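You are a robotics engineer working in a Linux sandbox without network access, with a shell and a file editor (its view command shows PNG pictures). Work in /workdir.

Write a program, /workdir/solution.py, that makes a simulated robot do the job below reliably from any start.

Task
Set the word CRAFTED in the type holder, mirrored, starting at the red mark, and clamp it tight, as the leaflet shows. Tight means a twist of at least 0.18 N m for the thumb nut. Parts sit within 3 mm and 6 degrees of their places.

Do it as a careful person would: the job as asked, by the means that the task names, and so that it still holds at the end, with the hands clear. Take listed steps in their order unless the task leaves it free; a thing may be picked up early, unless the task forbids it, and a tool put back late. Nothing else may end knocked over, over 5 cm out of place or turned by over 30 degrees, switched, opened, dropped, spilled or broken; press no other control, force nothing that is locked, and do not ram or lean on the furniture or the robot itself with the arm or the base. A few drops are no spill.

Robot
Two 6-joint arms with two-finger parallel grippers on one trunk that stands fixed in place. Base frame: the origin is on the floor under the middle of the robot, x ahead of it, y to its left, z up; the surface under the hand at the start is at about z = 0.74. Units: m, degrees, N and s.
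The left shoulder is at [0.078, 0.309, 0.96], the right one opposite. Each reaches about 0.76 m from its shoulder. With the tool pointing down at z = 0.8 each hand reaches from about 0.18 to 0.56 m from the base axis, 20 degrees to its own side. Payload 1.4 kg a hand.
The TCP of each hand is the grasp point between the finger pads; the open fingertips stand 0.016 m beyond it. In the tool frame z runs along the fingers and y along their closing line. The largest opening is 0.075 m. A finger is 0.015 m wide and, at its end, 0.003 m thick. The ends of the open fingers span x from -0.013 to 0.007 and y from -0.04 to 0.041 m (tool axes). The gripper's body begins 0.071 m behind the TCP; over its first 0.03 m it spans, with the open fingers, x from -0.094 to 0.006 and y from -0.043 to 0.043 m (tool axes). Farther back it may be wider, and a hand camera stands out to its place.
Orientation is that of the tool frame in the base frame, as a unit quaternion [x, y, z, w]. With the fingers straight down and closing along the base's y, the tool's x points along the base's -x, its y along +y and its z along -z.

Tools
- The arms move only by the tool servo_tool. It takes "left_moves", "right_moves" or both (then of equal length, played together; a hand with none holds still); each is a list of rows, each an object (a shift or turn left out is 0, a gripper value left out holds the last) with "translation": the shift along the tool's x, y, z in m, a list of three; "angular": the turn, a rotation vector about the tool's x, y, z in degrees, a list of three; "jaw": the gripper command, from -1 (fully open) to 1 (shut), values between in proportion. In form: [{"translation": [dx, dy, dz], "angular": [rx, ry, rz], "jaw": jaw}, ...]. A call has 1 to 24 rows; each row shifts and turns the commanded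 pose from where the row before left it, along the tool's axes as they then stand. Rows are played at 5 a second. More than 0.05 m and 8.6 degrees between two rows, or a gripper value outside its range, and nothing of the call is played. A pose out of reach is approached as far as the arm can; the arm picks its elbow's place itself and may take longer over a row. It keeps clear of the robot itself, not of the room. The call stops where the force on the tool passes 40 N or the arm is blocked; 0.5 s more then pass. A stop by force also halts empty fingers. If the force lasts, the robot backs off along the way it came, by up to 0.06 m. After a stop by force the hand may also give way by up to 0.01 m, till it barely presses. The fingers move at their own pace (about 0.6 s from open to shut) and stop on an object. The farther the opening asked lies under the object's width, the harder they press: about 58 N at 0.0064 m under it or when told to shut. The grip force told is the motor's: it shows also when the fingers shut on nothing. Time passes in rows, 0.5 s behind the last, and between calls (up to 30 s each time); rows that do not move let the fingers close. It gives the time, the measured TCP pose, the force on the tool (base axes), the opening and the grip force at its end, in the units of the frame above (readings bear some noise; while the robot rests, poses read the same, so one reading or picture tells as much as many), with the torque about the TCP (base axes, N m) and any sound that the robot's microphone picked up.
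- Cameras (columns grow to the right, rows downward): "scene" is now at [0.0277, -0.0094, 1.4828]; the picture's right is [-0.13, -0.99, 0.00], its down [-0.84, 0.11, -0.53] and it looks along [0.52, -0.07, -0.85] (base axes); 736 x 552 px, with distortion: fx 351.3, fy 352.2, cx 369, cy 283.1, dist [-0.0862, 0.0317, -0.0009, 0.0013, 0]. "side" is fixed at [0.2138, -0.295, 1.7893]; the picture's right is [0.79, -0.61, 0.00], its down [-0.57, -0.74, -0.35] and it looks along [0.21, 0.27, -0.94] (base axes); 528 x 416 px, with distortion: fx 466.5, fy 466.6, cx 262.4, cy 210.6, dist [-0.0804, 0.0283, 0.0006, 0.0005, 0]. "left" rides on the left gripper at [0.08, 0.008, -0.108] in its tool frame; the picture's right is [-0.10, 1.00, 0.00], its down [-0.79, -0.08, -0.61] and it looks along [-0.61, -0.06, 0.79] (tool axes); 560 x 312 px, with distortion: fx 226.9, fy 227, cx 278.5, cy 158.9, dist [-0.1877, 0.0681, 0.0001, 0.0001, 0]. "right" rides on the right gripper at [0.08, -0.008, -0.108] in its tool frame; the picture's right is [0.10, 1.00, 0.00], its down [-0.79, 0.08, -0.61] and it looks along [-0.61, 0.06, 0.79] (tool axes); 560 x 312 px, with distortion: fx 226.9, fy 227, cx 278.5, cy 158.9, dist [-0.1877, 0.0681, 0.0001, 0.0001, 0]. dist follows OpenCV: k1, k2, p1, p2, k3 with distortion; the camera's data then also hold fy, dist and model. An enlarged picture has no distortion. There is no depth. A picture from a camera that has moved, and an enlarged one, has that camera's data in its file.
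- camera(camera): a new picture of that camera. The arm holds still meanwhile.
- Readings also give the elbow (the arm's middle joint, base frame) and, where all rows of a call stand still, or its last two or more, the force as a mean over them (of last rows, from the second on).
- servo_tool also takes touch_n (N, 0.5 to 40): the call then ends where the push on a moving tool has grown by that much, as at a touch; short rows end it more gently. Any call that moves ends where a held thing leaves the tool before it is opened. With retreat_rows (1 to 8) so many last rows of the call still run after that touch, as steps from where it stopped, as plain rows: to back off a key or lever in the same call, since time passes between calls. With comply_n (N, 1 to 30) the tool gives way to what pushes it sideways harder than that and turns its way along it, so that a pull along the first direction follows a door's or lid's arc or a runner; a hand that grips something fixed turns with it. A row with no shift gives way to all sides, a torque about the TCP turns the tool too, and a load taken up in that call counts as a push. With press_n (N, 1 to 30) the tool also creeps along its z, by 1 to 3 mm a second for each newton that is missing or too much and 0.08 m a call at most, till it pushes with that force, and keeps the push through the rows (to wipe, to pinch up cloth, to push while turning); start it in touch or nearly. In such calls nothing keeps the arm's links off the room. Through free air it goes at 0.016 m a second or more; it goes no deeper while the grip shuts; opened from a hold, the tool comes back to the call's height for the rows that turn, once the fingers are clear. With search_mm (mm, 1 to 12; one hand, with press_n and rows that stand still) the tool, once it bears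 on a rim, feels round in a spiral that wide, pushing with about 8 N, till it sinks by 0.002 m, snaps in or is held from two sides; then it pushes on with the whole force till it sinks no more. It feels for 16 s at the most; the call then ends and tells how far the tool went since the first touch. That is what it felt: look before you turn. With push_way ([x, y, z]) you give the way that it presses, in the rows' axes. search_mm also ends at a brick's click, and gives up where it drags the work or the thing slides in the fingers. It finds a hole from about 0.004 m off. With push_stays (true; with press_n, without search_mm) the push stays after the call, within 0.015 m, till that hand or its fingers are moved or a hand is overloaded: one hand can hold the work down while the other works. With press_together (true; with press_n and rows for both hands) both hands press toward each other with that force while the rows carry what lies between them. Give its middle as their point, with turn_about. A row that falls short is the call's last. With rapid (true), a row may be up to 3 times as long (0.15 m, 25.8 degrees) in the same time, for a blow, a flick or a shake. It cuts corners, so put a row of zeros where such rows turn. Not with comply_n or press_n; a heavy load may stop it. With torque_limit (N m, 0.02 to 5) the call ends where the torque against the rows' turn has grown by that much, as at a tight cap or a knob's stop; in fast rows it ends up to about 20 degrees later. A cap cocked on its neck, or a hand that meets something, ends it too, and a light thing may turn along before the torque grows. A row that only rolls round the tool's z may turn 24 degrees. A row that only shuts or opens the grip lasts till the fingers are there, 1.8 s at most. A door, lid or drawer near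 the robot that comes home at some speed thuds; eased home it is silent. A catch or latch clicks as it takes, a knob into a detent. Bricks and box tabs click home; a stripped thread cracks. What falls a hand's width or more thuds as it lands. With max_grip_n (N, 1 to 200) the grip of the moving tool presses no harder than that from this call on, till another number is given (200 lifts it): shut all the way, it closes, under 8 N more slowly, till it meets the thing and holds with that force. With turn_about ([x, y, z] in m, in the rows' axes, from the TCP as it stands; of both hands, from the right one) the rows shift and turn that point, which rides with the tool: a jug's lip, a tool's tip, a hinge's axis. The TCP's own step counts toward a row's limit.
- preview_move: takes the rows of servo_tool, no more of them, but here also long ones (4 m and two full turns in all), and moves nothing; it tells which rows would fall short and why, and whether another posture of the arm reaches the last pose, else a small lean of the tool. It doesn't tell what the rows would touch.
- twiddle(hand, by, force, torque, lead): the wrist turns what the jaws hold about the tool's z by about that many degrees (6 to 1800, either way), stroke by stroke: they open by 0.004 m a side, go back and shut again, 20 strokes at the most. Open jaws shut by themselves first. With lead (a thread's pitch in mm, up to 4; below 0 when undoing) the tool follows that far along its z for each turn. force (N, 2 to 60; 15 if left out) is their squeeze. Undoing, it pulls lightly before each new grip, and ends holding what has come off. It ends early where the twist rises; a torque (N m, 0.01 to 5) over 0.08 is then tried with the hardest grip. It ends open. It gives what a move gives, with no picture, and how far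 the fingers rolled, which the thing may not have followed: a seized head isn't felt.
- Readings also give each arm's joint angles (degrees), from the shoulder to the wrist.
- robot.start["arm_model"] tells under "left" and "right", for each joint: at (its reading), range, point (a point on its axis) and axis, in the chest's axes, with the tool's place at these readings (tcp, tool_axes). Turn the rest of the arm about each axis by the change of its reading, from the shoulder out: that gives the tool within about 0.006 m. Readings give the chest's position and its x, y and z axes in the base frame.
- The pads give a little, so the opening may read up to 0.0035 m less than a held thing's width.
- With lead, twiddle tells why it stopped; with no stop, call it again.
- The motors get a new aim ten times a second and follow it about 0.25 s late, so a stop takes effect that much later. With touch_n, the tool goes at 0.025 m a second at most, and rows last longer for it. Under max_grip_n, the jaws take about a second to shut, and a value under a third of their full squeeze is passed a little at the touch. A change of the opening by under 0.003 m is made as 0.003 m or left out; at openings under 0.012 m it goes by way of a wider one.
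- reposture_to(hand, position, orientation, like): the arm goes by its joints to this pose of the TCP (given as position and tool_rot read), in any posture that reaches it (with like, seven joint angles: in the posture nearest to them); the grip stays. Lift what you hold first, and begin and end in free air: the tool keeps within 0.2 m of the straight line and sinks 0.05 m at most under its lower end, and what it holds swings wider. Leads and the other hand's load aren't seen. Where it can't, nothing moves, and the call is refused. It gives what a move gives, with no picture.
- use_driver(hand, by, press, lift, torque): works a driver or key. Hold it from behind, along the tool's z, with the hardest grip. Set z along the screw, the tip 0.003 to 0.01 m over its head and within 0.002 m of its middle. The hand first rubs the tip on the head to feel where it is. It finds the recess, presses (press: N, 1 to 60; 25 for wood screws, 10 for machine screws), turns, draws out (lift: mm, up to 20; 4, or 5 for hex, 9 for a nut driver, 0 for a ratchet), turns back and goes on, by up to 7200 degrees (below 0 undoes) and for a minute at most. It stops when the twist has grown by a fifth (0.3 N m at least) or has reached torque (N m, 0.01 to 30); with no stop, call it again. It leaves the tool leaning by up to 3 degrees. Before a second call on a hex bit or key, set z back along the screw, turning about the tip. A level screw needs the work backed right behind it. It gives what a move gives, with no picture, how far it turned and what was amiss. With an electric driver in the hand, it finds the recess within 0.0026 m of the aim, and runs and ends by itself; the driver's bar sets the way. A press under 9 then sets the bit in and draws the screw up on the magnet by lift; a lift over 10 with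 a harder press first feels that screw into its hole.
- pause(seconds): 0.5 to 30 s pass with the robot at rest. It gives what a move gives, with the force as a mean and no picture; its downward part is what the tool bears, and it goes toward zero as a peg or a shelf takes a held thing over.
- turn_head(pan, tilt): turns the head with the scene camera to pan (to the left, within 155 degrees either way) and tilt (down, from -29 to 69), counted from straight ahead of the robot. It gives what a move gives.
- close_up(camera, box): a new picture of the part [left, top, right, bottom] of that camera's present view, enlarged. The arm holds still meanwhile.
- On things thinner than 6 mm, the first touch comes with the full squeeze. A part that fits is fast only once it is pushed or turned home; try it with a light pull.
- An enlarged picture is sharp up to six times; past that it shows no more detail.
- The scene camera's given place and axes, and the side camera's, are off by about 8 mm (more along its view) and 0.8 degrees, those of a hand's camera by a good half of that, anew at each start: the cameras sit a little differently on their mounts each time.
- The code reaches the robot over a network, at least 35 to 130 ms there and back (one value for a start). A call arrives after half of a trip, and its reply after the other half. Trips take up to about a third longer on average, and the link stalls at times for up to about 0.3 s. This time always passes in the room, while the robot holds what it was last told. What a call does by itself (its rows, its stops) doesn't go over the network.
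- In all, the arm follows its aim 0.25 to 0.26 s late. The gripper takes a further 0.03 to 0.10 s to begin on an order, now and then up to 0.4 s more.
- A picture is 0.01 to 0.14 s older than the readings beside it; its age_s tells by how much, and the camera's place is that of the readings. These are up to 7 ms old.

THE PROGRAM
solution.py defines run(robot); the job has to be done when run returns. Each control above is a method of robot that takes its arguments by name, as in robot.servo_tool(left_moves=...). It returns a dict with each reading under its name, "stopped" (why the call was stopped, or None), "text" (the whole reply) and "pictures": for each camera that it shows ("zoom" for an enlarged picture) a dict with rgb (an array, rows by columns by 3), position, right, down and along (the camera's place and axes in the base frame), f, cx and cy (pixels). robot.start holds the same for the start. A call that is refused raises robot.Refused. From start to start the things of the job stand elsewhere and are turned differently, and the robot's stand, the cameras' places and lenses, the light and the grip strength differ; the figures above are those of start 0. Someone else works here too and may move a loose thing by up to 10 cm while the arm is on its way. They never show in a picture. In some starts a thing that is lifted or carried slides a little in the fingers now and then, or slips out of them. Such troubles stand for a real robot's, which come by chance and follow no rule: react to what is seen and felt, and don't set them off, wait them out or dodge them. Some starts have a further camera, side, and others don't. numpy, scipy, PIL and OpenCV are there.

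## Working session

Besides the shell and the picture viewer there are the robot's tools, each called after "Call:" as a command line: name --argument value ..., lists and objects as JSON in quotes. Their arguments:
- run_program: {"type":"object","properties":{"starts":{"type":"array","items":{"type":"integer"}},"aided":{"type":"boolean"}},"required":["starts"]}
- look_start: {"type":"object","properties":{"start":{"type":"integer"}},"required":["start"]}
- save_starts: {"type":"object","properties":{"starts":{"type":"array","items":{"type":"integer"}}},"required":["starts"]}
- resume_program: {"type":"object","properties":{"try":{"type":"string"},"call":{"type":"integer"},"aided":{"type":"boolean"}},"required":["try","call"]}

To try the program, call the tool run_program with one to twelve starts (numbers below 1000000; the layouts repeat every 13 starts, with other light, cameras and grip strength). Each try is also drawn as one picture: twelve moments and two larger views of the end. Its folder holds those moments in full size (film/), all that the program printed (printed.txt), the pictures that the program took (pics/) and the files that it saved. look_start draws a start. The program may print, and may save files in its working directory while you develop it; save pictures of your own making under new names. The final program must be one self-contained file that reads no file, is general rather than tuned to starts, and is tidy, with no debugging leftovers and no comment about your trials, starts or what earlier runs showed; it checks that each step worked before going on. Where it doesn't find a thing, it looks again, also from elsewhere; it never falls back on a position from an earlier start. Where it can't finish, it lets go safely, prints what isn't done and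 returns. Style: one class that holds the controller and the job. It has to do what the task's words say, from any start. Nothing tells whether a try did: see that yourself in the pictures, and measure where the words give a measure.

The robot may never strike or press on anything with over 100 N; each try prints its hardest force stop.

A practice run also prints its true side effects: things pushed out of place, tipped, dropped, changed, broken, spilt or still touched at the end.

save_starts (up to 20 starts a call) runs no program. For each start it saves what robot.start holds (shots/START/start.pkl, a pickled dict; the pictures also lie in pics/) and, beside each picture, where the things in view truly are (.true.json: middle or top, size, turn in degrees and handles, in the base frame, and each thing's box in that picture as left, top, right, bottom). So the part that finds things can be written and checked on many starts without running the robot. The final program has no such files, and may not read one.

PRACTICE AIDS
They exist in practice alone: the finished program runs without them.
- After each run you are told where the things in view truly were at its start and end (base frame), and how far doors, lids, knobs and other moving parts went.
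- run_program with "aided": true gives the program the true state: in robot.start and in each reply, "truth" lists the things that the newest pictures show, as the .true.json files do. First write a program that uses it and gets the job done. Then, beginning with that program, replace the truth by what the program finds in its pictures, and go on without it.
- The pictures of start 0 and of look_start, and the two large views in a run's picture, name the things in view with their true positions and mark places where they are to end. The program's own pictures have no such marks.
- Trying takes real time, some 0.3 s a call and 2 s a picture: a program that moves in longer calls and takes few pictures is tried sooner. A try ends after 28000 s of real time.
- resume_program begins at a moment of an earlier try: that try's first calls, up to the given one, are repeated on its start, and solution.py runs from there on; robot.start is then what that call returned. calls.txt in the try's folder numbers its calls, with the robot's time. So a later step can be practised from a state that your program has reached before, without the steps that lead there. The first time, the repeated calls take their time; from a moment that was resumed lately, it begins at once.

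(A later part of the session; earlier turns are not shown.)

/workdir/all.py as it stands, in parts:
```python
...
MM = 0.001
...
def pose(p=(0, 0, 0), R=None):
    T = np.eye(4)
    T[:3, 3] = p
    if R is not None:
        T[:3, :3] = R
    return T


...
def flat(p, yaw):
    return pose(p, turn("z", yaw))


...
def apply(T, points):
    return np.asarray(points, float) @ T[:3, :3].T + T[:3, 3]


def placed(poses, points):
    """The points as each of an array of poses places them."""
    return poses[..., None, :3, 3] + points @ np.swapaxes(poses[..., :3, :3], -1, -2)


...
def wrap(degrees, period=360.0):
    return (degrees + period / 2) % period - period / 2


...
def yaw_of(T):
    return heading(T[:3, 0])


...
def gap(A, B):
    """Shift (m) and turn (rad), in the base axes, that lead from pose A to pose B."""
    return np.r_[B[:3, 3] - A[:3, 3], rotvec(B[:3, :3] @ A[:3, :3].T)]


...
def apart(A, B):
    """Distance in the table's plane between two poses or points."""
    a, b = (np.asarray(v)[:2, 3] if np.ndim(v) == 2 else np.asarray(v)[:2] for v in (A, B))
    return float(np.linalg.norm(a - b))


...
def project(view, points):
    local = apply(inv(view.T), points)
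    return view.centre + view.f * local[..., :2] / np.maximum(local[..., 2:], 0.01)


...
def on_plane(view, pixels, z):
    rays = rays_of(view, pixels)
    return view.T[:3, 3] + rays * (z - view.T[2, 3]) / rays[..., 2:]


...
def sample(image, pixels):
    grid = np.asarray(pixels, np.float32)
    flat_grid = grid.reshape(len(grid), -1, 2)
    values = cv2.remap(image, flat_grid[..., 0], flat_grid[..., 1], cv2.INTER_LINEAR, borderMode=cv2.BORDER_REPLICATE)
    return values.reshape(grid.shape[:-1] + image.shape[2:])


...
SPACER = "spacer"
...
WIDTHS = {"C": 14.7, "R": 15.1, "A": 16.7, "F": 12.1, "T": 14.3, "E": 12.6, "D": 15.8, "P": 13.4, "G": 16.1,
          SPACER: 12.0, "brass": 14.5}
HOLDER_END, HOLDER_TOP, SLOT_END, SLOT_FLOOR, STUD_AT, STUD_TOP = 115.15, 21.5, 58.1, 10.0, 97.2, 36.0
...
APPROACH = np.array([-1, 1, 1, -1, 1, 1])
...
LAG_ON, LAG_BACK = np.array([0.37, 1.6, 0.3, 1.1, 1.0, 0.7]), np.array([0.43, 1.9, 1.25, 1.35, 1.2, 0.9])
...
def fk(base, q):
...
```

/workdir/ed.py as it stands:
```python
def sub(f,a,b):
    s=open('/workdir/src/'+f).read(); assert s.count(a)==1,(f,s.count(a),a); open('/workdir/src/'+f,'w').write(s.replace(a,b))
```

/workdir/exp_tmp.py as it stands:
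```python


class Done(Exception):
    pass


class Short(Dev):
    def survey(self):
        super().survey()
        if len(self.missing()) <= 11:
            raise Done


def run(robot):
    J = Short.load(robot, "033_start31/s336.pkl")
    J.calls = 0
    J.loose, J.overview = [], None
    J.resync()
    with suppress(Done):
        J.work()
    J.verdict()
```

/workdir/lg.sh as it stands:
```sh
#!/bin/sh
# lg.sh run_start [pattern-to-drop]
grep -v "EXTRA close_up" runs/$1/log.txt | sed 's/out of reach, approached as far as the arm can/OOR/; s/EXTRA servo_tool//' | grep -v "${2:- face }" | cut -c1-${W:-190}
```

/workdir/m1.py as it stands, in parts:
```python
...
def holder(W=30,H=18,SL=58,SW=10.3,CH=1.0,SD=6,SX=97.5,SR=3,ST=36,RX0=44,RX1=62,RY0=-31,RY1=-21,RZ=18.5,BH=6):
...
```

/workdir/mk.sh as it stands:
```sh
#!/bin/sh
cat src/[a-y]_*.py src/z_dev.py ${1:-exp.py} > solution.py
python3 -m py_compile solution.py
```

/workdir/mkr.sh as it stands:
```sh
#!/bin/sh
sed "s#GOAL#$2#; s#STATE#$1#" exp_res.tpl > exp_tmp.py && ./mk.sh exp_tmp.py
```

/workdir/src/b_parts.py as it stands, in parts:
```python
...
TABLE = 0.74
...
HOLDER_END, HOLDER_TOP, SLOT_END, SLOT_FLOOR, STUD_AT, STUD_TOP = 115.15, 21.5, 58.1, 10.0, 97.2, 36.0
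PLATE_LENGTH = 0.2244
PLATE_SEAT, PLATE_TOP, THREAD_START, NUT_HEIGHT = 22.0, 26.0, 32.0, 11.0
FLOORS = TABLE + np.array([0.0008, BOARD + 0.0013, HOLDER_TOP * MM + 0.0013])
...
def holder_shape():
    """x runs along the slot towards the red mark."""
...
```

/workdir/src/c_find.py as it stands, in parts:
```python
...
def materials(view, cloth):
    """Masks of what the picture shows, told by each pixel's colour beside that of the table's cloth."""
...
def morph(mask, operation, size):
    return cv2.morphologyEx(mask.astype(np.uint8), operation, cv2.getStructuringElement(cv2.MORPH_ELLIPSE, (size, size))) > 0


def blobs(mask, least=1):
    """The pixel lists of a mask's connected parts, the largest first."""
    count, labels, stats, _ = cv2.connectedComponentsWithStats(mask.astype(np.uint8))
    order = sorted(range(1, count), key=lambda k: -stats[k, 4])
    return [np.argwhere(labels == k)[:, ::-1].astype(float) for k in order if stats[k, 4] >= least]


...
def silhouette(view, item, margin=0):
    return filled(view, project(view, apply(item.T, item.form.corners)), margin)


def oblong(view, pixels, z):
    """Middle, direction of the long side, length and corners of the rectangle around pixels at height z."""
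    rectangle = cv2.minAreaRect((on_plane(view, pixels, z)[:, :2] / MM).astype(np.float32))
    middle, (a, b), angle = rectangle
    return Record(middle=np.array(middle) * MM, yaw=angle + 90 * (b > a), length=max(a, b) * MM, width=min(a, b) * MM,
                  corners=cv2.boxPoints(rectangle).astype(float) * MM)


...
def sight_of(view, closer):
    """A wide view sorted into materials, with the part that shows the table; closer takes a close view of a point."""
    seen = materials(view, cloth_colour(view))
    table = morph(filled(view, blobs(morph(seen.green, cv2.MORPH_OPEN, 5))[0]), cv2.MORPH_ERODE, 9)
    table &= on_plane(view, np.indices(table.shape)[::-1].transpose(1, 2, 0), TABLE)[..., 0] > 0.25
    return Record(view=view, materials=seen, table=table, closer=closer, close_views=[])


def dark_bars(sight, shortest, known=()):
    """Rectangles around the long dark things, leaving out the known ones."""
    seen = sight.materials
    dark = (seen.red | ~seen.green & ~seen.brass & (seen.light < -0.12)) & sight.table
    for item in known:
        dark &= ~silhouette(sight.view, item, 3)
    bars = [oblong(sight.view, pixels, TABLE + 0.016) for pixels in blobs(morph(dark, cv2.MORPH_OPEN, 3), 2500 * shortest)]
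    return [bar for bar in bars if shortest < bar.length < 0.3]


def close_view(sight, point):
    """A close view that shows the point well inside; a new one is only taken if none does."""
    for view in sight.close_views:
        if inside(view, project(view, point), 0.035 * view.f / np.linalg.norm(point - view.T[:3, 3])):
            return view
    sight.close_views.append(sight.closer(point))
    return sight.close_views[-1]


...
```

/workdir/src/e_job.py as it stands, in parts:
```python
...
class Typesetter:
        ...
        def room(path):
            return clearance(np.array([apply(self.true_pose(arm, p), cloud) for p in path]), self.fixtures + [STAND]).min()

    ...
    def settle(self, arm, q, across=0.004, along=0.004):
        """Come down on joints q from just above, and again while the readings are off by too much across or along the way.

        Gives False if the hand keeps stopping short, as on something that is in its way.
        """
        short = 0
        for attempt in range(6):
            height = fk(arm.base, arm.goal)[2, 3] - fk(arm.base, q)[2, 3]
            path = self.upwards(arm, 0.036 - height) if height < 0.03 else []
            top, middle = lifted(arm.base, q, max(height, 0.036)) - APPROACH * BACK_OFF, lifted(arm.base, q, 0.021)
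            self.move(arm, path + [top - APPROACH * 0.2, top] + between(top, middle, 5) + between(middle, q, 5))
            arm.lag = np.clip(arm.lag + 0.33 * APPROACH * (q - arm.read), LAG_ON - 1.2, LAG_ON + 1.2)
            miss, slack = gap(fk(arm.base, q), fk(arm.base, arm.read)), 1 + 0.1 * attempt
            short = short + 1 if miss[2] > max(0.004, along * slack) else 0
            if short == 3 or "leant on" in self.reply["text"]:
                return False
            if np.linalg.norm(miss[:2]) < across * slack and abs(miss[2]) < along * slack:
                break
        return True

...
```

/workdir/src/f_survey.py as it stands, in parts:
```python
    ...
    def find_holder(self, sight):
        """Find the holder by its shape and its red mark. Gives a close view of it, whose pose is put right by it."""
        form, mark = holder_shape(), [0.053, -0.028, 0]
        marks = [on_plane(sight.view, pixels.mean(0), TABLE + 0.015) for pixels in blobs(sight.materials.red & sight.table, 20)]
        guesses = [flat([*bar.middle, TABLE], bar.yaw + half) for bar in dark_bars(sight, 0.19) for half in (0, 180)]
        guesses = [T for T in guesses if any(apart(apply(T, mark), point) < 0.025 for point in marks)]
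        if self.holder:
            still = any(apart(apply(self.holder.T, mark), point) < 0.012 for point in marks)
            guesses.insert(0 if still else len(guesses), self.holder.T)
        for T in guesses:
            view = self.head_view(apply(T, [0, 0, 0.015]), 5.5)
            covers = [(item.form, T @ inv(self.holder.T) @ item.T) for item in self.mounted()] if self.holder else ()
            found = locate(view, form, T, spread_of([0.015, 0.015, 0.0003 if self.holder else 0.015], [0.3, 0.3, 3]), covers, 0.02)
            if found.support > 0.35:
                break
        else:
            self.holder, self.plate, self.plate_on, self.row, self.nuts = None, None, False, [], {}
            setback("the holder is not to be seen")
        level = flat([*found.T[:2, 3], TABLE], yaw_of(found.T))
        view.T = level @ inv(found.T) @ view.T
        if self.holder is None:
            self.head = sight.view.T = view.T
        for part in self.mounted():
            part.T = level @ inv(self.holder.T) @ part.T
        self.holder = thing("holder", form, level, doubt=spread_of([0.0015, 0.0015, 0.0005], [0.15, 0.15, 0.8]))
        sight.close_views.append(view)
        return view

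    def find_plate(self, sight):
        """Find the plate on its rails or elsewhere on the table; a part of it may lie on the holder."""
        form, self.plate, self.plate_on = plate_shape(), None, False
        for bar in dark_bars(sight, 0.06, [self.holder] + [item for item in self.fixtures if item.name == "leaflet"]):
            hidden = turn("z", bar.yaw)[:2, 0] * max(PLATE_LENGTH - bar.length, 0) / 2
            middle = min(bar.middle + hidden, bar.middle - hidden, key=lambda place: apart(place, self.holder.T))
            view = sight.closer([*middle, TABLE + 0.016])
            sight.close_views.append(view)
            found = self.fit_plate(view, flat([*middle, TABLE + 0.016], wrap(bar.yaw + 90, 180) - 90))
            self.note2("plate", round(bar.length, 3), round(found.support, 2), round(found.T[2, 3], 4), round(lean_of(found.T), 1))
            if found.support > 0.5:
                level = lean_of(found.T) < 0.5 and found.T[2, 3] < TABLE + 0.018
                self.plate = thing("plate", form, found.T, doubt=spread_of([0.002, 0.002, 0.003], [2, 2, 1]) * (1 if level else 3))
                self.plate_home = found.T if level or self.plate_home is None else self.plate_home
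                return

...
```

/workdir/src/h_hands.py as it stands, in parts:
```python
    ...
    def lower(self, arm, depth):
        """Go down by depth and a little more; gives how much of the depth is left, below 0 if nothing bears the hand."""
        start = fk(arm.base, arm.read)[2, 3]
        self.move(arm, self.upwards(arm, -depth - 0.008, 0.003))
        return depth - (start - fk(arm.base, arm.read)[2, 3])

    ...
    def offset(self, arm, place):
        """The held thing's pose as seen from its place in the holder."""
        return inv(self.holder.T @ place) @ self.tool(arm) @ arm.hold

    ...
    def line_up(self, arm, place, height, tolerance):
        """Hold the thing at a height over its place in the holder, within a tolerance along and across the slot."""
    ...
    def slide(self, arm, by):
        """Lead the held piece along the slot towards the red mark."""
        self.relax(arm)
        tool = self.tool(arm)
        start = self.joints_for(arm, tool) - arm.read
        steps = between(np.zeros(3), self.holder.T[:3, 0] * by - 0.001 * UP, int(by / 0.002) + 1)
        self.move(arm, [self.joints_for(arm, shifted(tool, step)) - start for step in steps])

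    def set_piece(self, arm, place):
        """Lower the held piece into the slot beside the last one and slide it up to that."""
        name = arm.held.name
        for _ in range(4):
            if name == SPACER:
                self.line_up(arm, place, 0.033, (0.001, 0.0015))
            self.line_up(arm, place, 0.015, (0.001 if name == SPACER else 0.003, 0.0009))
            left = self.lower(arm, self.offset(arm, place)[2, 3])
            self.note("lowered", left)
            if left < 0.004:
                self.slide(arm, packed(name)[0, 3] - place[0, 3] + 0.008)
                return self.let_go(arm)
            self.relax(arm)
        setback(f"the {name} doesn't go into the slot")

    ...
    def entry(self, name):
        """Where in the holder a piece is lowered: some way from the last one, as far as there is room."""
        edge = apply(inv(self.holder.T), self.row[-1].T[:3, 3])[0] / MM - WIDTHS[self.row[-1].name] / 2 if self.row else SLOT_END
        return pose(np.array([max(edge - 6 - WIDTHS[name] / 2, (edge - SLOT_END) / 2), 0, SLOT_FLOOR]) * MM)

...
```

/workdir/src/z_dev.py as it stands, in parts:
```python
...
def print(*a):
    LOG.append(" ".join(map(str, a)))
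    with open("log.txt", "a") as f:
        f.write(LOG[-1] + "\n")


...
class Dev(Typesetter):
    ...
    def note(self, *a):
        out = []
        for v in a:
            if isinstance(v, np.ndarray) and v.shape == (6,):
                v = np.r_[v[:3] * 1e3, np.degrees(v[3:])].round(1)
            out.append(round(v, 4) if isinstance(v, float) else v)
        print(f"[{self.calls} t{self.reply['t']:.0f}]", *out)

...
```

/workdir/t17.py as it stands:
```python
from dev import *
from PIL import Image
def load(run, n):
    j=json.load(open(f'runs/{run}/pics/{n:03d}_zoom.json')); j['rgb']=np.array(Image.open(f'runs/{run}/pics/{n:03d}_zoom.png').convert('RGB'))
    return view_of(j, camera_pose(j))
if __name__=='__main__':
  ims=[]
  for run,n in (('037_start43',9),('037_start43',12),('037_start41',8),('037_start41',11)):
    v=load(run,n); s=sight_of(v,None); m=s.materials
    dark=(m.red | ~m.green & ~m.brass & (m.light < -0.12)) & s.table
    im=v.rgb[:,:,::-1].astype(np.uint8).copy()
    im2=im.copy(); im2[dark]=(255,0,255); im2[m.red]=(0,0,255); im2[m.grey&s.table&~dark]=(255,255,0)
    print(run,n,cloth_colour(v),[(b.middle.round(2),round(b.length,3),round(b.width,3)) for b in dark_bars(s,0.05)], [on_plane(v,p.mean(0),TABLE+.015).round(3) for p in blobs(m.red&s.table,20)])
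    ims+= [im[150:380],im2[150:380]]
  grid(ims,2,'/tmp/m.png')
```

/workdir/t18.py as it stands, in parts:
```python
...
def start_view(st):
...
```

View /tmp/m.png

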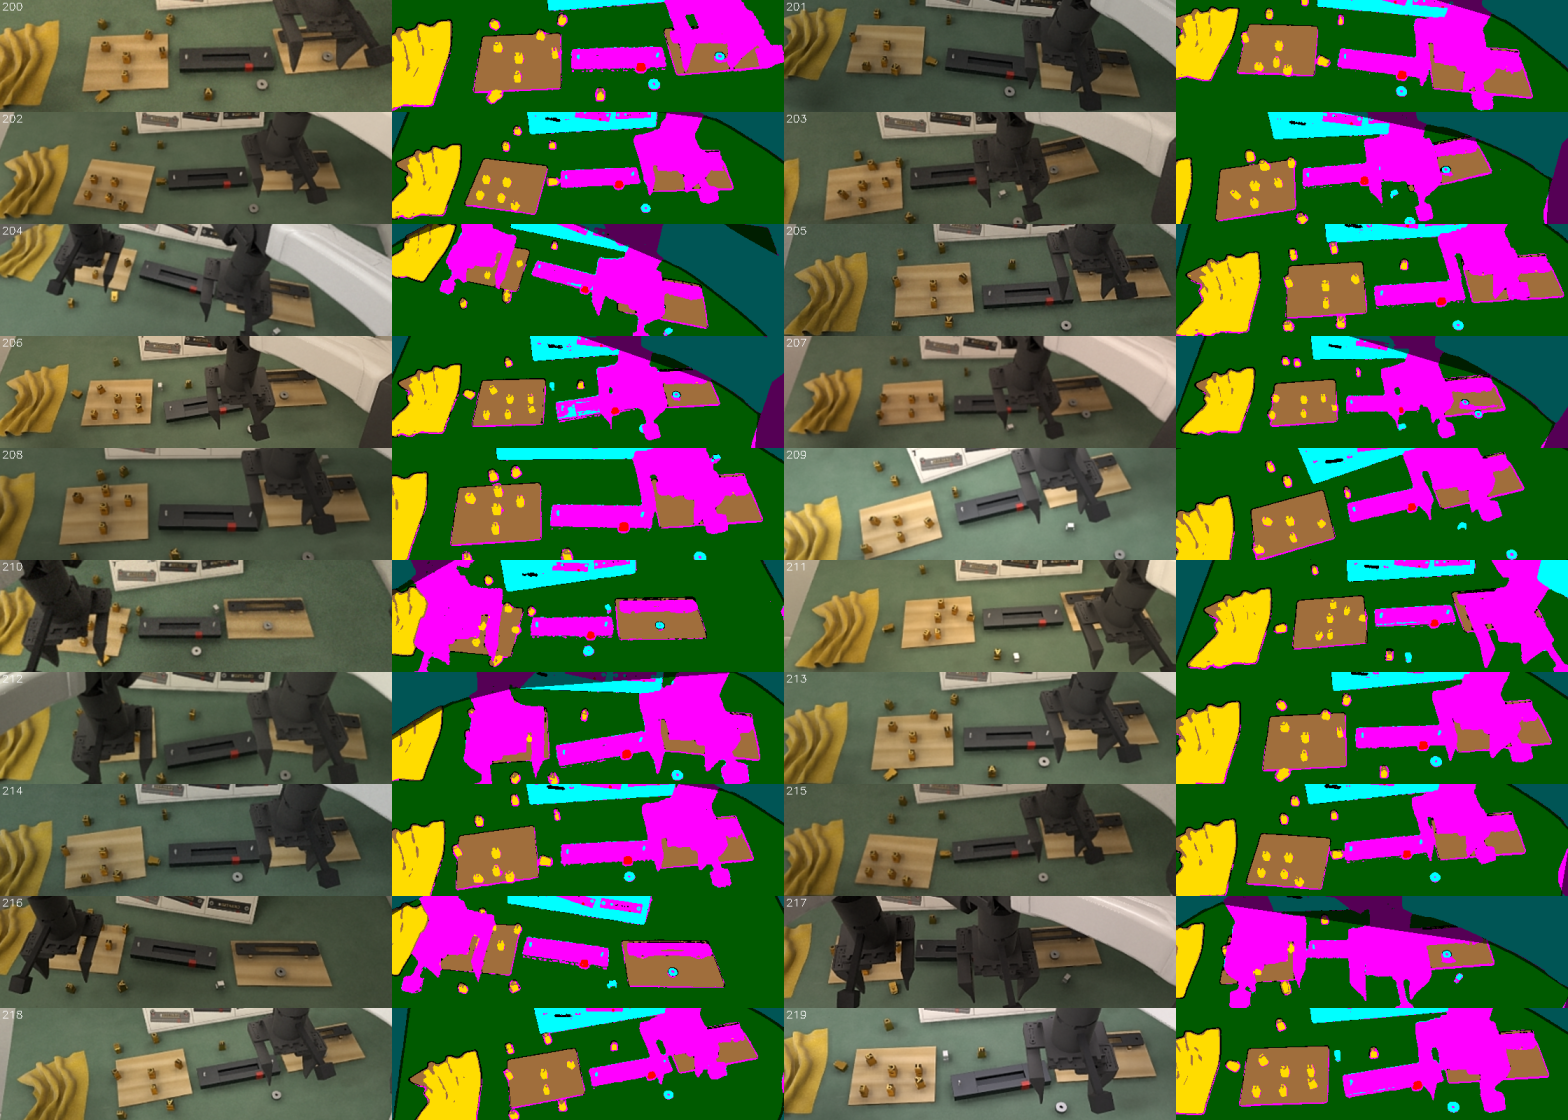

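```bash
cd /workdir && python3 - <<'EOF'
from ed import sub
sub('c_find.py','''def close_view(sight, point):''','''def holder_guesses(sight, marks):
    """For each red mark, the pose round it at which the holder best covers what is iron and leaves the cloth beside it free."""
    seen, guesses = sight.materials, []
    iron = (seen.grey | seen.red | ~seen.green & (seen.light < -0.12)).astype(np.float32)
    top, beside = (np.array([(x, y, HOLDER_TOP) for x in range(-110, 111, 10) for y in ys]) * MM for ys in ((-20, 0, 20), (-58, 44)))
    for point in marks:
        poses = np.array([flat([*point[:2], TABLE], yaw) @ pose(-RED_MARK) for yaw in range(0, 360, 2)])
        covered, around = (sample(iron, project(sight.view, placed(poses, points))).mean(1) for points in (top, beside))
        merit = gaussian_filter1d(covered - around, 1.5, mode="wrap")
        if merit.max() > 0.35:
            guesses.append((merit.max(), poses[merit.argmax()]))
    return [T for _, T in sorted(guesses, key=lambda guess: -guess[0])]


def close_view(sight, point):''')
sub('b_parts.py','''PLATE_LENGTH = 0.2244
''','''RED_MARK = np.array([0.053, -0.028, 0])
PLATE_LENGTH = 0.2244
''')
sub('f_survey.py','''        form, mark = holder_shape(), [0.053, -0.028, 0]
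        marks = [on_plane(sight.view, pixels.mean(0), TABLE + 0.015) for pixels in blobs(sight.materials.red & sight.table, 20)]
        guesses = [flat([*bar.middle, TABLE], bar.yaw + half) for bar in dark_bars(sight, 0.19) for half in (0, 180)]
        guesses = [T for T in guesses if any(apart(apply(T, mark), point) < 0.025 for point in marks)]
        if self.holder:
            still = any(apart(apply(self.holder.T, mark), point) < 0.012 for point in marks)
''','''        marks = [on_plane(sight.view, pixels.mean(0), TABLE + 0.015) for pixels in blobs(sight.materials.red & sight.table, 12)]
        form, guesses = holder_shape(), holder_guesses(sight, marks)
        if self.holder:
            still = any(apart(apply(self.holder.T, RED_MARK), point) < 0.012 for point in marks)
''')
EOF
cat > t19.py <<'EOF'
from t18 import *
from t17 import load
import os
rows=[]
for st in range(200,260):
    v,tr=start_view(st); s=sight_of(v,None); m=s.materials
    def box(t):
        b=t['b'].round().astype(int); return np.s_[max(b[1]-1,0):b[3]+2,max(b[0]-1,0):b[2]+2]
    def area(mask,t): return morph(mask,cv2.MORPH_OPEN,2)[box(t)].sum()*(np.linalg.norm(t['centre']-v.T[:3,3])/v.f)**2*1e4
    out=[st]
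    h=[t for t in tr if t['name']=='type holder']
    marks=[on_plane(v,p.mean(0),TABLE+.015) for p in blobs(m.red&s.table,12)]
    g=holder_guesses(s,marks)
    if h: out.append(('H',len(marks),len(g),g and ((g[0][:2,3]-h[0]['centre'][:2])*1e3).round().tolist(),g and round(wrap(yaw_of(g[0])-h[0]['yaw']))))
    for t in tr:
        if 'plate' in t['name'] and 'board' not in t['name']: out.append(('pl',float(np.quantile(m.light[box(t)][~m.wood[box(t)]&~m.green[box(t)]],[.6]).round(2)[0])))
    out.append(('grey',[round(float(area(m.grey,t)),1) for t in tr if 'nut' in t['name'] or 'spacer' in t['name']]))
    out.append(('brass',round(float(min([area(m.brass,t) for t in tr if 'brass' in t['name']]+[9])),1)))
    print(*out)
for d in sorted(glob.glob('runs/03[37]_*')+glob.glob('runs/026_*')):
    n=int(os.path.basename(sorted(glob.glob(d+'/pics/*_zoom.png'))[0])[:3]); v=load(d[5:],n); s=sight_of(v,None)
    marks=[on_plane(v,p.mean(0),TABLE+.015) for p in blobs(s.materials.red&s.table,12)]; g=holder_guesses(s,marks)
    st=sorted(glob.glob(d+'/s*.pkl'))
    H=pickle.load(open(st[0],'rb'))['holder'].T if st else flat([.491,-.081,TABLE],-81)
    print(d[5:],[len(p) for p in blobs(s.materials.red&s.table,3)],len(g),((g[0][:2,3]-H[:2,3])*1e3).round(),round(wrap(yaw_of(g[0])-yaw_of(H))),end=' | ')
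EOF
python3 t19.py
```

```text
200 ('H', 2, 1, [16.0, 5.0], 1) ('pl', -0.58) ('grey', [4.2, 6.1]) ('brass', 2.7)
201 ('H', 2, 1, [5.0, 11.0], 2) ('pl', -0.95) ('grey', [6.2]) ('brass', 1.7)
202 ('H', 1, 1, [-2.0, -3.0], 0) ('pl', -0.74) ('grey', [5.9]) ('brass', 3.0)
203 ('H', 2, 1, [3.0, 3.0], 0) ('pl', -0.79) ('grey', [2.9, 3.6, 5.4]) ('brass', 3.0)
204 ('H', 1, 1, [1.0, -8.0], 1) ('pl', -0.67) ('grey', [4.7, 7.5]) ('brass', 2.3)
205 ('H', 2, 1, [-3.0, 11.0], 0) ('pl', -0.78) ('grey', [5.7]) ('brass', 3.0)
206 ('H', 1, 1, [17.0, 13.0], 1) ('pl', -0.44) ('grey', [3.3, 3.8, 3.1]) ('brass', 2.8)
207 ('H', 1, 1, [-2.0, 1.0], 1) ('pl', -0.72) ('grey', [3.9, 3.5, 5.9]) ('brass', 1.2)
208 ('H', 2, 2, [3.0, -0.0], 1) ('pl', -0.77) ('grey', [4.3, 6.3]) ('brass', 2.6)
209 ('H', 2, 1, [17.0, -24.0], 2) ('pl', -0.84) ('grey', [3.5, 6.4]) ('brass', 1.8)
210 ('H', 1, 1, [6.0, -21.0], 1) ('pl', -0.62) ('grey', [3.8, 4.2, 6.8]) ('brass', 2.6)
211 ('H', 1, 1, [9.0, 6.0], -1) ('pl', -0.4) ('grey', [4.4]) ('brass', 2.1)
212 ('H', 1, 1, [-11.0, -0.0], 1) ('pl', -0.78) ('grey', [6.2]) ('brass', 0.0)
213 ('H', 2, 2, [-0.0, 6.0], 1) ('pl', -0.73) ('grey', [6.3]) ('brass', 2.4)
214 ('H', 2, 2, [-18.0, -8.0], 2) ('pl', -0.77) ('grey', [5.6]) ('brass', 1.8)
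215 ('H', 1, 1, [-0.0, -5.0], 2) ('pl', -0.87) ('grey', [5.8]) ('brass', 2.7)
216 ('H', 2, 2, [2.0, -10.0], 0) ('pl', -0.68) ('grey', [3.9, 4.5, 7.1]) ('brass', 0.9)
217 ('H', 0, 0, [], []) ('pl', -0.08) ('grey', [3.8, 4.2]) ('brass', 1.5)
218 ('H', 2, 2, [0.0, 9.0], 0) ('pl', -0.8) ('grey', [5.6]) ('brass', 2.5)
219 ('H', 2, 1, [15.0, -13.0], -1) ('pl', -0.8) ('grey', [3.8, 5.7]) ('brass', 2.4)
220 ('H', 2, 2, [4.0, -7.0], 1) ('pl', -0.73) ('grey', [3.2]) ('brass', 2.1)
221 ('H', 1, 1, [-2.0, -9.0], 1) ('pl', -0.78) ('grey', [5.3, 6.4]) ('brass', 1.9)
222 ('H', 2, 2, [-8.0, -3.0], 2) ('pl', -0.65) ('grey', [3.1, 4.2, 7.3]) ('brass', 2.3)
223 ('H', 2, 2, [7.0, -3.0], 1) ('pl', -0.71) ('grey', [6.4]) ('brass', 2.2)
224 ('H', 2, 1, [25.0, 9.0], -1) ('pl', -0.74) ('grey', [3.4, 3.5, 6.8]) ('brass', 2.7)
225 ('H', 1, 1, [2.0, -6.0], 1) ('pl', -0.72) ('grey', [2.8, 5.7, 5.7]) ('brass', 1.8)
226 ('H', 1, 1, [13.0, 15.0], 1) ('pl', -0.71) ('grey', [6.0]) ('brass', 2.8)
227 ('H', 1, 0, [], []) ('pl', -0.99) ('grey', [6.6]) ('brass', 2.0)
228 ('H', 0, 0, [], []) ('pl', -0.41) ('grey', [4.4, 6.0]) ('brass', 3.0)
229 ('H', 1, 1, [-27.0, 10.0], 2) ('pl', 0.2) ('grey', [4.6, 6.5]) ('brass', 1.3)
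230 ('H', 0, 0, [], []) ('grey', [3.7, 6.2, 7.7]) ('brass', 3.2)
231 ('H', 2, 2, [-8.0, 7.0], 2) ('pl', -0.84) ('grey', [3.7, 1.6, 5.5]) ('brass', 3.0)
232 ('H', 1, 1, [0.0, -11.0], 1) ('pl', -0.71) ('grey', [4.2, 6.0]) ('brass', 2.4)
233 ('H', 1, 1, [239.0, -39.0], 179) ('pl', -0.81) ('grey', [4.6, 3.3, 5.0]) ('brass', 2.1)
234 ('H', 1, 1, [-3.0, 8.0], -1) ('pl', -0.57) ('grey', [4.9, 3.7]) ('brass', 2.4)
235 ('H', 1, 0, [], []) ('pl', -0.89) ('grey', [3.3, 5.6, 6.6]) ('brass', 1.7)
236 ('H', 1, 1, [17.0, -10.0], -1) ('pl', -0.7) ('grey', [4.2, 4.0, 6.5]) ('brass', 3.0)
237 ('H', 2, 2, [-8.0, 1.0], 1) ('pl', -0.61) ('grey', [3.5, 4.9, 6.7]) ('brass', 2.6)
238 ('H', 1, 1, [13.0, 10.0], -1) ('pl', -0.66) ('grey', [6.3]) ('brass', 1.5)
239 ('H', 2, 2, [-4.0, 17.0], 1) ('pl', -0.69) ('grey', [2.3, 5.9]) ('brass', 3.0)
240 ('H', 1, 1, [10.0, -1.0], 2) ('pl', -0.68) ('grey', [6.5]) ('brass', 1.8)
241 ('H', 2, 2, [-21.0, 3.0], 2) ('pl', -0.75) ('grey', [5.6]) ('brass', 3.2)
242 ('H', 1, 1, [2.0, 11.0], 0) ('pl', -0.55) ('grey', [4.1, 4.3, 6.8]) ('brass', 0.8)
243 ('H', 0, 0, [], []) ('pl', 0.57) ('grey', [5.4, 4.6, 9.8]) ('brass', 1.5)
244 ('H', 1, 1, [-8.0, 11.0], 0) ('pl', -0.71) ('grey', [6.6]) ('brass', 2.3)
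245 ('H', 1, 1, [16.0, -5.0], 1) ('pl', -0.74) ('grey', [4.3, 6.7]) ('brass', 2.3)
246 ('H', 1, 1, [10.0, 12.0], 1) ('pl', -0.76) ('grey', [3.3, 4.3, 7.6]) ('brass', 1.4)
247 ('H', 1, 1, [21.0, 1.0], -1) ('pl', -0.85) ('grey', [5.7, 6.8]) ('brass', 1.9)
248 ('H', 1, 1, [0.0, 5.0], 0) ('pl', -0.51) ('grey', [3.3, 4.2, 6.3]) ('brass', 1.6)
249 ('H', 1, 0, [], []) ('pl', -0.83) ('grey', [4.0, 5.9]) ('brass', 3.1)
250 ('H', 1, 1, [4.0, 0.0], 1) ('pl', -0.57) ('grey', [3.9, 5.2]) ('brass', 3.0)
251 ('H', 2, 2, [3.0, 2.0], 1) ('pl', -0.94) ('grey', [5.6]) ('brass', 1.8)
252 ('H', 2, 1, [4.0, 4.0], 1) ('pl', -0.77) ('grey', [5.6]) ('brass', 2.7)
253 ('H', 1, 0, [], []) ('pl', -0.69) ('grey', [3.5, 5.3]) ('brass', 2.2)
254 ('H', 1, 1, [4.0, 2.0], 0) ('pl', -0.73) ('grey', [6.5]) ('brass', 2.5)
255 ('H', 2, 1, [19.0, 6.0], 0) ('pl', -0.85) ('grey', [2.8, 4.3, 5.3]) ('brass', 1.9)
256 ('H', 0, 0, [], []) ('pl', -0.03) ('grey', [4.1, 3.7, 6.8]) ('brass', 2.7)
257 ('H', 2, 2, [8.0, 14.0], 0) ('pl', -0.48) ('grey', [2.9, 4.0, 5.8]) ('brass', 2.5)
258 ('H', 1, 1, [6.0, 12.0], 1) ('pl', -0.73) ('grey', [3.9, 4.4, 5.7]) ('brass', 2.1)
259 ('H', 1, 1, [7.0, -10.0], 1) ('pl', -0.58) ('grey', [4.8, 4.9, 7.4]) ('brass', 1.7)
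026_start13 [133, 17, 10] 2 [2. 0.] 1 | 026_start14 [82, 9] 1 [-1.  1.] 2 | 026_start15 [129, 21, 9] 2 [-5.  1.] 1 | 026_start16 [140, 21, 11] 2 [-3.  2.] 0 | 026_start17 [114, 12, 6] 2 [-5.  3.] 1 | 026_start18 [133, 19, 8] 2 [ 8. -3.] 0 | 026_start19 [117, 17, 8] 2 [ 5. -1.] 0 | 026_start20 [78, 9] 1 [ 6. -1.] 1 | 026_start21 [120, 19, 11] 2 [-4.  1.] 0 | 026_start23 [109, 14, 8] 2 [10. -5.] -1 | 033_start30 [111, 13, 5] 2 [ 6. -1.] 0 | 033_start31 [119, 16, 6] 2 [-5.  2.] 1 | 033_start32 [69, 8] 1 [-7.  2.] 0 | 033_start33 [122, 14, 6] 2 [2. 0.] 2 | 033_start34 [79, 5] 1 [-5.  1.] 0 | 033_start35 [97, 11, 4] 1 [2. 1.] 1 | 037_start36 [87, 7, 4] 1 [ 6. -3.] 0 | 037_start37 [103, 12, 6] 2 [-8.  3.] 1 | 037_start38 [124, 14, 5] 2 [ 2. -0.] 1 | 037_start39 [87, 10, 5] 1 [ 6. -2.] -1 | 037_start40 [116, 14] 2 [-2.  1.] 2 | 037_start41 [74, 10, 4] 1 [2. 1.] -1 | 037_start42 [134, 16, 10] 2 [-14.   7.] 1 | 037_start43 [80, 11, 4] 1 [-0.  3.] 1 | 
```

```bash
cd /workdir && python3 - <<'EOF'
from ed import sub
sub('c_find.py','''def dark_bars(sight, shortest, known=()):
    """Rectangles around the long dark things, leaving out the known ones."""
    seen = sight.materials
    dark = (seen.red | ~seen.green & ~seen.brass & (seen.light < -0.12)) & sight.table
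    for item in known:
        dark &= ~silhouette(sight.view, item, 3)
    bars = [oblong(sight.view, pixels, TABLE + 0.016) for pixels in blobs(morph(dark, cv2.MORPH_OPEN, 3), 2500 * shortest)]
    return [bar for bar in bars if shortest < bar.length < 0.3]
''','''def dark_bars(sight, known, sheen):
    """Rectangles around the long dark things, leaving out the known ones. Grey may be lighter by sheen."""
    seen = sight.materials
    dark = ~seen.green & ~seen.brass & (seen.light < sheen * seen.grey - 0.12) & sight.table
    for item in known:
        dark &= ~silhouette(sight.view, item, 3)
    bars = [oblong(sight.view, pixels, TABLE + 0.016) for pixels in blobs(morph(dark, cv2.MORPH_OPEN, 3), 150)]
    return [bar for bar in bars if 0.06 < bar.length < 0.3]
''')
sub('f_survey.py','''dark_bars(sight, 0.06, [self.holder] + [item for item in self.fixtures if item.name == "leaflet"])''','''dark_bars(sight, [self.holder] + [item for item in self.fixtures if item.name == "leaflet"], 0.1 * self.stalls)''')
sub('f_survey.py','blobs(sight.materials.red & sight.table, 12)','blobs(sight.materials.red & sight.table, 30)')
EOF
W=150 ./lg.sh 037_start37 | grep -B16 -A14 "doesn't line up"; W=150 ./lg.sh 037_start38 | grep -B6 -A6 "isn't between";  W=150 ./lg.sh 037_start42 | grep -B4 -A8 "Looking again"
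```

```text
[368 t767] line_up D [-0.1  0.4 16.  -0.2  0.3 -0. ]
[369 t770] lowered 0.0
[378 t783] row D 0.79 -1.2 -0.1
[378 t783] row spacer 0.32 -3.6 -0.8
[378 t783] survey 7 []
[378 t783] advance spacer upright left direct [-23.0, 69.0, 45.0, 51.0, -26.0, 65.0]
[383 t796] take spacer [0.6 1.6 0.5]
[394 t819] line_up spacer [-0.1 -0.8 31.7 -0.2  0.2 -0. ]
[400 t838] line_up spacer [ 0.3  1.  13.9  0.2 -0.  -0.1]
[406 t858] line_up spacer [ 1.4  1.9 27.   0.6 -0.8  0.2]
[410 t871] line_up spacer [ 2.2  2.8 29.6  1.  -1.   0. ]
[414 t885] line_up spacer [ 2.4  4.1 27.2  0.8 -0.7  0.2]
[418 t898] line_up spacer [ 2.6  3.6 28.2  1.2 -0.6  0. ]
[422 t911] line_up spacer [ 1.2  1.8 25.2  0.7 -0.3 -0.3]
[426 t925] line_up spacer [ 2.5  2.3 27.8  1.  -0.5 -0.1]
[430 t938] line_up spacer [ 2.6  2.7 29.5  1.2 -0.8 -0. ]
Looking again, as the spacer doesn't line up.
[444 t966] row spacer 0.36 -2.8 0.2
[445 t966] survey 7 []
[445 t966] advance spacer upright left direct [-24.0, 68.0, 48.0, 46.0, -24.0, 57.0]
[453 t993] take spacer [ 1.2 -0.3  1.1]
[463 t1012] line_up spacer [ 0.7  0.7 33.7  0.2  0.2 -0.1]
[467 t1024] line_up spacer [ 0.8  2.1 26.9  0.3 -0.2  0.3]
[472 t1042] line_up spacer [ 2.   3.5 29.8  0.4 -0.8  0.2]
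[479 t1066] line_up spacer [-0.1 -0.3  6.9  0.1  0.3  0.2]
[480 t1069] lowered 0.0007
[489 t1081] row spacer 0.7 -1.2 -0.2
[489 t1081] survey 6 []
[489 t1081] advance plate upright right direct [-5.0, 66.0, 49.0, 62.0, 18.0, -97.0]
[497 t1104] take plate [ 1.4 -1.1  0.7]
[505 t1121] line_up plate [ 0.5 -0.5 17.9 -0.3 -0.1  0.1]
[526 t1158] stud 1 0.7 31.7
[526 t1158] stud -1 0.18 35.2
[527 t1158] survey 4 []
[527 t1158] advance nut upright right direct [47.0, 32.0, 118.0, 20.0, 19.0, -58.0]
[532 t1172] MOVED thumb nut [ 17. -74.  -1.]
[532 t1172] look r nut FAIL 0.17 245 item [0. 0. 0. 0. 0. 0.] tool [0. 0. 0. 0. 0. 0.]
Looking again, as the nut isn't between the fingers.
[537 t1181] stud 1 0.7 31.7
[537 t1181] stud -1 0.16 25.5
[539 t1181] survey 4 [('nut', 'u', 0.54)]
[543 t1194] inspected nut nut upright 0.69 lean 0 0.745 ('humb nut', 0.745, 0)
[543 t1194] advance nut upright right direct [35.0, 25.0, 130.0, 16.0, 20.0, -58.0]
[551 t1216] take nut [ 0.5  1.4 -0.4]
[166 t334] survey 13 []
[166 t334] advance R upright right direct [52.0, 45.0, 90.0, 45.0, 16.0, -97.0]
[171 t348] take R [ 0.3 -0.1 -0.5]
[174 t354] STOP servo_tool stopped in row 5 (right hand): the held thing left the tool; the commanded pose is now the measured one
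Looking again, as the right arm stopped in row 5 (right hand): the held thing left the tool; the commanded pose is now the measured one.
[185 t366] survey 13 []
[185 t366] advance R upright right direct [57.0, 44.0, 90.0, 42.0, 6.0, -86.0]
[191 t382] take R [1.3 1.6 1.1]
[196 t397] take R [0.1 0.4 1. ]
[205 t412] line_up R [ 0.1  1.1 16.8 -0.   0.1  0. ]
[207 t416] line_up R [ 0.6  0.1 14.1 -0.1 -0.1  0. ]
[208 t419] lowered 0.0004
[218 t434] row R 0.92 -0.2 0.0
```

```bash
cd /workdir && for d in runs/026_* runs/027_* runs/033_* runs/037_*; do echo -n "${d:5}: "; grep -h "line_up spacer\|advance spacer upright.*direct" $d/log.txt | sed 's/.*advance spacer upright \(.\).*/\1/; s/.*line_up spacer \[ *\([-0-9.]*\) *\([-0-9.]*\) *\([-0-9.]*\).*/(\1,\2,\3)/' | tr '\n' ' ' | cut -c1-200; echo; done | grep -v '^$'
```

```text
026_start13: r (0.1,-0.1,32.2) (-1.3,-0.2,14.5) (-1.2,0.,17.) (0.2,1.2,16.3) (-0.6,-1.,15.5) 
026_start14: r (-0.3,0.,32.4) (0.5,-0.1,14.9) 
026_start15: l (0.6,0.3,33.6) (-0.1,0.1,14.6) (-0.1,-0.3,35.) (0.2,0.5,13.) 
026_start16: r (-0.1,0.2,34.4) (-0.6,0.3,14.2) (0.6,-0.6,31.2) (0.4,-0.7,14.5) 
026_start17: r (0.2,0.2,32.8) (-0.3,0.1,14.1) (-0.1,-1.3,32.2) (1.1,-0.5,15.) (-0.1,-1.,13.) (0.5,0.4,34.1) (0.4,0.3,14.8) 
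026_start18: r (2.1,-1.2,31.4) (0.8,0.1,31.2) (-1.1,1.8,17.) (0.7,-0.2,15.3) (-0.4,-1.1,32.3) (0.1,0.9,15.1) (0.9,-1.4,30.4) (-0.6,0.5,16.4) (0.7,0.1,34.1) (0.6,1.2,15.7) (-0.5,0.3,13.7) r (-0.2,0.1,32.3) (0.1,0.3
026_start19: r (1.1,-0.7,31.8) (-0.3,0.4,34.4) (-0.1,0.4,13.9) (-0.2,1.1,34.6) (-0.,-0.6,15.) 
026_start20: r (-0.3,0.8,34.8) (0.6,-0.9,14.5) 
026_start21: 
026_start23: r (0.,0.2,31.9) (-0.4,0.3,15.) 
027_start21: l l (-0.4,-0.3,34.2) (-0.,0.9,12.8) (0.2,0.3,14.5) (0.1,-1.1,30.8) (-1.1,-0.2,13.4) (-0.1,0.4,14.7) (0.1,-1.,31.8) (0.,0.7,16.4) 
027_start22: r l (0.1,0.1,33.6) (-0.4,-0.5,11.1) 
027_start24: l l (-2.3,-0.9,30.5) (0.7,-0.5,33.6) (4.9,5.2,31.) (0.6,1.5,27.5) (0.6,1.1,27.3) 
027_start25: r r (0.5,-1.7,30.2) (-0.5,0.5,34.4) (-0.6,0.1,14.1) 
027_start26: l (0.2,-0.6,35.3) (-0.6,0.7,14.8) 
027_start27: r l (-0.6,-1.4,33.) (-0.3,0.3,15.7) (0.4,0.1,33.5) (-0.3,-0.1,8.9) 
027_start28: l (-1.1,0.1,33.6) (0.3,0.1,31.7) (-0.4,0.8,17.4) 
027_start29: r (-0.3,1.2,35.) (0.6,-0.6,15.1) (-0.1,-0.7,32.5) (0.4,0.5,16.3) (-1.,-0.,33.3) (-0.5,1.5,36.) (0.8,-0.3,13.3) 
033_start30: r l (0.4,0.9,35.2) (2.3,0.,29.9) (2.2,1.3,29.7) (2.1,1.6,27.) (0.2,-1.1,12.1) 
033_start31: 
033_start32: r r 
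033_start33: r r (0.6,-0.2,33.4) (0.5,0.4,15.9) (-0.3,0.2,34.1) (0.7,-0.1,11.8) 
033_start34: l l (-1.1,-1.8,32.2) (0.3,1.4,34.) (-0.9,1.,12.9) (-0.7,-0.1,13.5) 
033_start35: r l (-0.2,-0.3,33.5) (-0.,-0.1,12.9) 
037_start36: r (-0.4,1.3,35.2) (-1.3,1.,14.2) (-0.4,0.4,15.4) (1.,-0.7,32.5) (0.1,-0.3,15.6) 
037_start37: l (-0.1,-0.8,31.7) (0.3,1.,13.9) (1.4,1.9,27.) (2.2,2.8,29.6) (2.4,4.1,27.2) (2.6,3.6,28.2) (1.2,1.8,25.2) (2.5,2.3,27.8) (2.6,2.7,29.5) l (0.7,0.7,33.7) (0.8,2.1,26.9) (2.,3.5,29.8) (-0.1,-0.3,6.9) 
037_start38: r (0.9,-0.1,32.7) (-1.1,0.9,17.4) (0.1,0.6,16.2) 
037_start39: r (0.4,-0.1,33.7) (-0.3,0.7,15.6) l (1.7,3.1,41.1) (0.8,0.6,35.8) (-1.4,0.4,11.8) (1.1,1.1,30.3) (-0.6,-0.1,11.3) 
037_start40: r (0.7,-1.2,35.6) (0.1,0.7,16.7) 
037_start41: l (-0.5,-0.2,29.9) (-0.8,1.,15.8) (-0.1,-0.5,12.5) 
037_start42: r (0.7,-1.,30.9) (-0.5,0.8,16.9) 
037_start43: 
```

```bash
cd /workdir && cp -r src src_v5 && python3 - <<'EOF'
from ed import sub
sub('e_job.py','''            arm.lag = np.clip(arm.lag + 0.33 * APPROACH * (q - arm.read), LAG_ON - 1.2, LAG_ON + 1.2)
            miss, slack = gap(fk(arm.base, q), fk(arm.base, arm.read)), 1 + 0.1 * attempt
''','''            miss, slack = gap(fk(arm.base, q), fk(arm.base, arm.read)), 1 + 0.1 * attempt
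            if miss[2] < 0.009:
                arm.lag = np.clip(arm.lag + 0.33 * APPROACH * (q - arm.read), LAG_ON - 1.2, LAG_ON + 1.2)
''')
sub('h_hands.py','''        """Lower the held piece into the slot beside the last one and slide it up to that."""
''','''        """Lower the held piece into the slot beside the last one and slide it up to that.

        The spacer has little room: it keeps away from the last letter, and if it lands on the slot's end it is slid off that.
        """
''')
sub('h_hands.py','''                self.line_up(arm, place, 0.033, (0.001, 0.0015))
            self.line_up(arm, place, 0.015, (0.001 if name == SPACER else 0.003, 0.0009))
            left = self.lower(arm, self.offset(arm, place)[2, 3])
            self.note("lowered", left)
''','''                self.line_up(arm, place, 0.033, (0.0015, 0.0015))
            self.line_up(arm, place, 0.015, (0.0018 if name == SPACER else 0.003, 0.0009))
            left = self.lower(arm, self.offset(arm, place)[2, 3])
            self.note("lowered", left)
            if name == SPACER and left > 0.004:
                self.slide(arm, 0.006)
                left = self.lower(arm, self.offset(arm, place)[2, 3])
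                self.note("lowered again", left)
''')
sub('h_hands.py','''        """Where in the holder a piece is lowered: some way from the last one, as far as there is room."""
''','''        """Where in the holder a piece is lowered: some way from the last one."""
''')
sub('h_hands.py','''np.array([max(edge - 6 - WIDTHS[name] / 2, (edge - SLOT_END) / 2), 0, SLOT_FLOOR])''','''np.array([edge - (2.5 if name == SPACER else 6) - WIDTHS[name] / 2, 0, SLOT_FLOOR])''')
EOF
for d in 037_start37 026_start18 033_start30 027_start24 026_start17; do echo $d; grep -h "advance spacer" runs/$d/log.txt | cut -c1-100; done; ./mkr.sh 037_start37/s378.pkl 6
```

```text
037_start37
[378 t783] advance spacer upright left direct [-23.0, 69.0, 45.0, 51.0, -26.0, 65.0]
[445 t966] advance spacer upright left direct [-24.0, 68.0, 48.0, 46.0, -24.0, 57.0]
026_start18
[414 t846] advance spacer upright right (array([ 0.38, -0.08]), 60) [-16.0, 72.0, 46.0, 13.0, 9.0, -
[450 t937] advance spacer upright right direct [37.0, 38.0, 102.0, 25.0, 2.0, -19.0]
[518 t1126] advance spacer upright right direct [37.0, 38.0, 101.0, 26.0, 2.0, -18.0]
033_start30
[620 t1329] advance spacer upright right direct [0.0, 67.0, 58.0, 8.0, -7.0, 9.0]
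[650 t1400] advance spacer side right (array([0.34, 0.13]), -135) [32.0, 28.0, 123.0, 10.0, 1.0, -0.
[678 t1467] advance spacer side left (array([0.34, 0.01]), -135) [-34.0, 32.0, 117.0, 18.0, -5.0, 26
[702 t1522] advance spacer side right (array([ 0.35, -0.12]), -46) [31.0, 43.0, 103.0, 30.0, 46.0, -
[728 t1581] advance spacer upright left direct [-57.0, 53.0, 77.0, 26.0, 6.0, -9.0]
027_start24
[557 t1150] advance spacer upright left direct [-21.0, 67.0, 51.0, 46.0, -31.0, 66.0]
[579 t1193] advance spacer upright left direct [-22.0, 66.0, 51.0, 47.0, -27.0, 63.0]
026_start17
[371 t745] advance spacer upright right direct [0.0, 67.0, 58.0, 7.0, -7.0, 8.0]
```

Call:
resume_program --try "037_start37" --call 378 --aided true

```text
start 37: the program ran to its end; ended at 849 s after 37 calls; force stops 0; side effects: none; picture: runs/041_start37/film.png
truly, at the start (base frame, m): type holder middle [0.48, -0.08, 0.758], turned -83.0 degrees; brass letter c middle [0.553, 0.305, 0.747], turned 80.0 degrees; brass letter r middle [0.557, 0.229, 0.761], turned 34.0 degrees; brass letter a middle [0.483, 0.109, 0.761], turned -159.0 degrees; brass letter f middle [0.562, -0.041, 0.755], turned 2.0 degrees; brass letter t middle [0.519, 0.112, 0.761], turned 87.0 degrees; brass letter e middle [0.47, 0.238, 0.761], turned -96.0 degrees; brass letter d middle [0.67, 0.194, 0.755], turned -157.0 degrees; blank spacer middle [0.56, 0.047, 0.752], turned 92.0 degrees; clamp plate middle [0.575, -0.335, 0.756], turned -90.0 degrees; thumb nut middle [0.505, -0.33, 0.751], turned 90.0 degrees; thumb nut middle [0.4, -0.211, 0.745], turned 131.0 degrees; yellow duster middle [0.541, 0.434, 0.75], its own corners [[0.682, 0.357, 0.741], [0.617, 0.542, 0.741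], [0.438, 0.536, 0.743], [0.431, 0.359, 0.741]], 58% lying open; clamp plate board middle [0.54, -0.335, 0.747], turned -90.0 degrees; brass letter p middle [0.468, 0.176, 0.761], turned 87.0 degrees; brass letter g middle [0.521, 0.174, 0.761], turned -96.0 degrees
truly, at the end (base frame, m): type holder middle [0.48, -0.08, 0.758], turned -83.0 degrees; brass letter c middle [0.487, -0.13, 0.765], turned -83.0 degrees; brass letter r middle [0.486, -0.116, 0.765], turned -83.0 degrees; brass letter a middle [0.483, -0.1, 0.765], turned -83.0 degrees; brass letter f middle [0.482, -0.085, 0.765], turned -83.0 degrees; brass letter t middle [0.481, -0.072, 0.765], turned -83.0 degrees; brass letter e middle [0.479, -0.059, 0.765], turned -83.0 degrees; brass letter d middle [0.477, -0.045, 0.765], turned -83.0 degrees; blank spacer middle [0.476, -0.03, 0.763], turned 97.0 degrees; clamp plate middle [0.575, -0.335, 0.756], turned -90.0 degrees; thumb nut middle [0.505, -0.33, 0.751], turned 90.0 degrees; thumb nut middle [0.4, -0.211, 0.745], turned 131.0 degrees; yellow duster middle [0.541, 0.434, 0.75], its own corners [[0.682, 0.357, 0.741], [0.617, 0.542, 0.741], [0.438, 0.536, 0.743], [0.431, 0.359, 0.741]], 58% lying open; clamp plate board middle [0.54, -0.335, 0.747], turned -90.0 degrees; brass letter p middle [0.468, 0.176, 0.761], turned 87.0 degrees
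cpu 11; setbacks 0:  []
```

```bash
cd /workdir; ls runs | tail -8; W=150 ./lg.sh 041_start37; ./mkr.sh 026_start18/s450.pkl 6
```

```text
037_start37
037_start38
037_start39
037_start40
037_start41
037_start42
037_start43
041_start37
[5 t785] plate 0.231 0.8 0.754 0.1
[5 t785] row spacer 0.39 -3.2 -0.5
[7 t785] survey 7 []
[7 t785] advance spacer upright left direct [-21.0, 66.0, 52.0, 45.0, -31.0, 64.0]
[13 t806] take spacer [-0.3 -0.3  0.3]
[22 t821] line_up spacer [-0.3  0.4 33.  -0.1  0.1  0.1]
[26 t832] line_up spacer [-0.4 -0.7 14.  -0.3  0.4  0.1]
[27 t836] lowered -0.0002
[36 t848] row spacer 0.71 -1.3 -0.2
[37 t848] end c(50,1,25) r(36,2,25) a(20,1,25) f(5,1,25) t(-8,2,25) e(-21,2,25) d(-35,1,25) spacer(-50,2,23)
```

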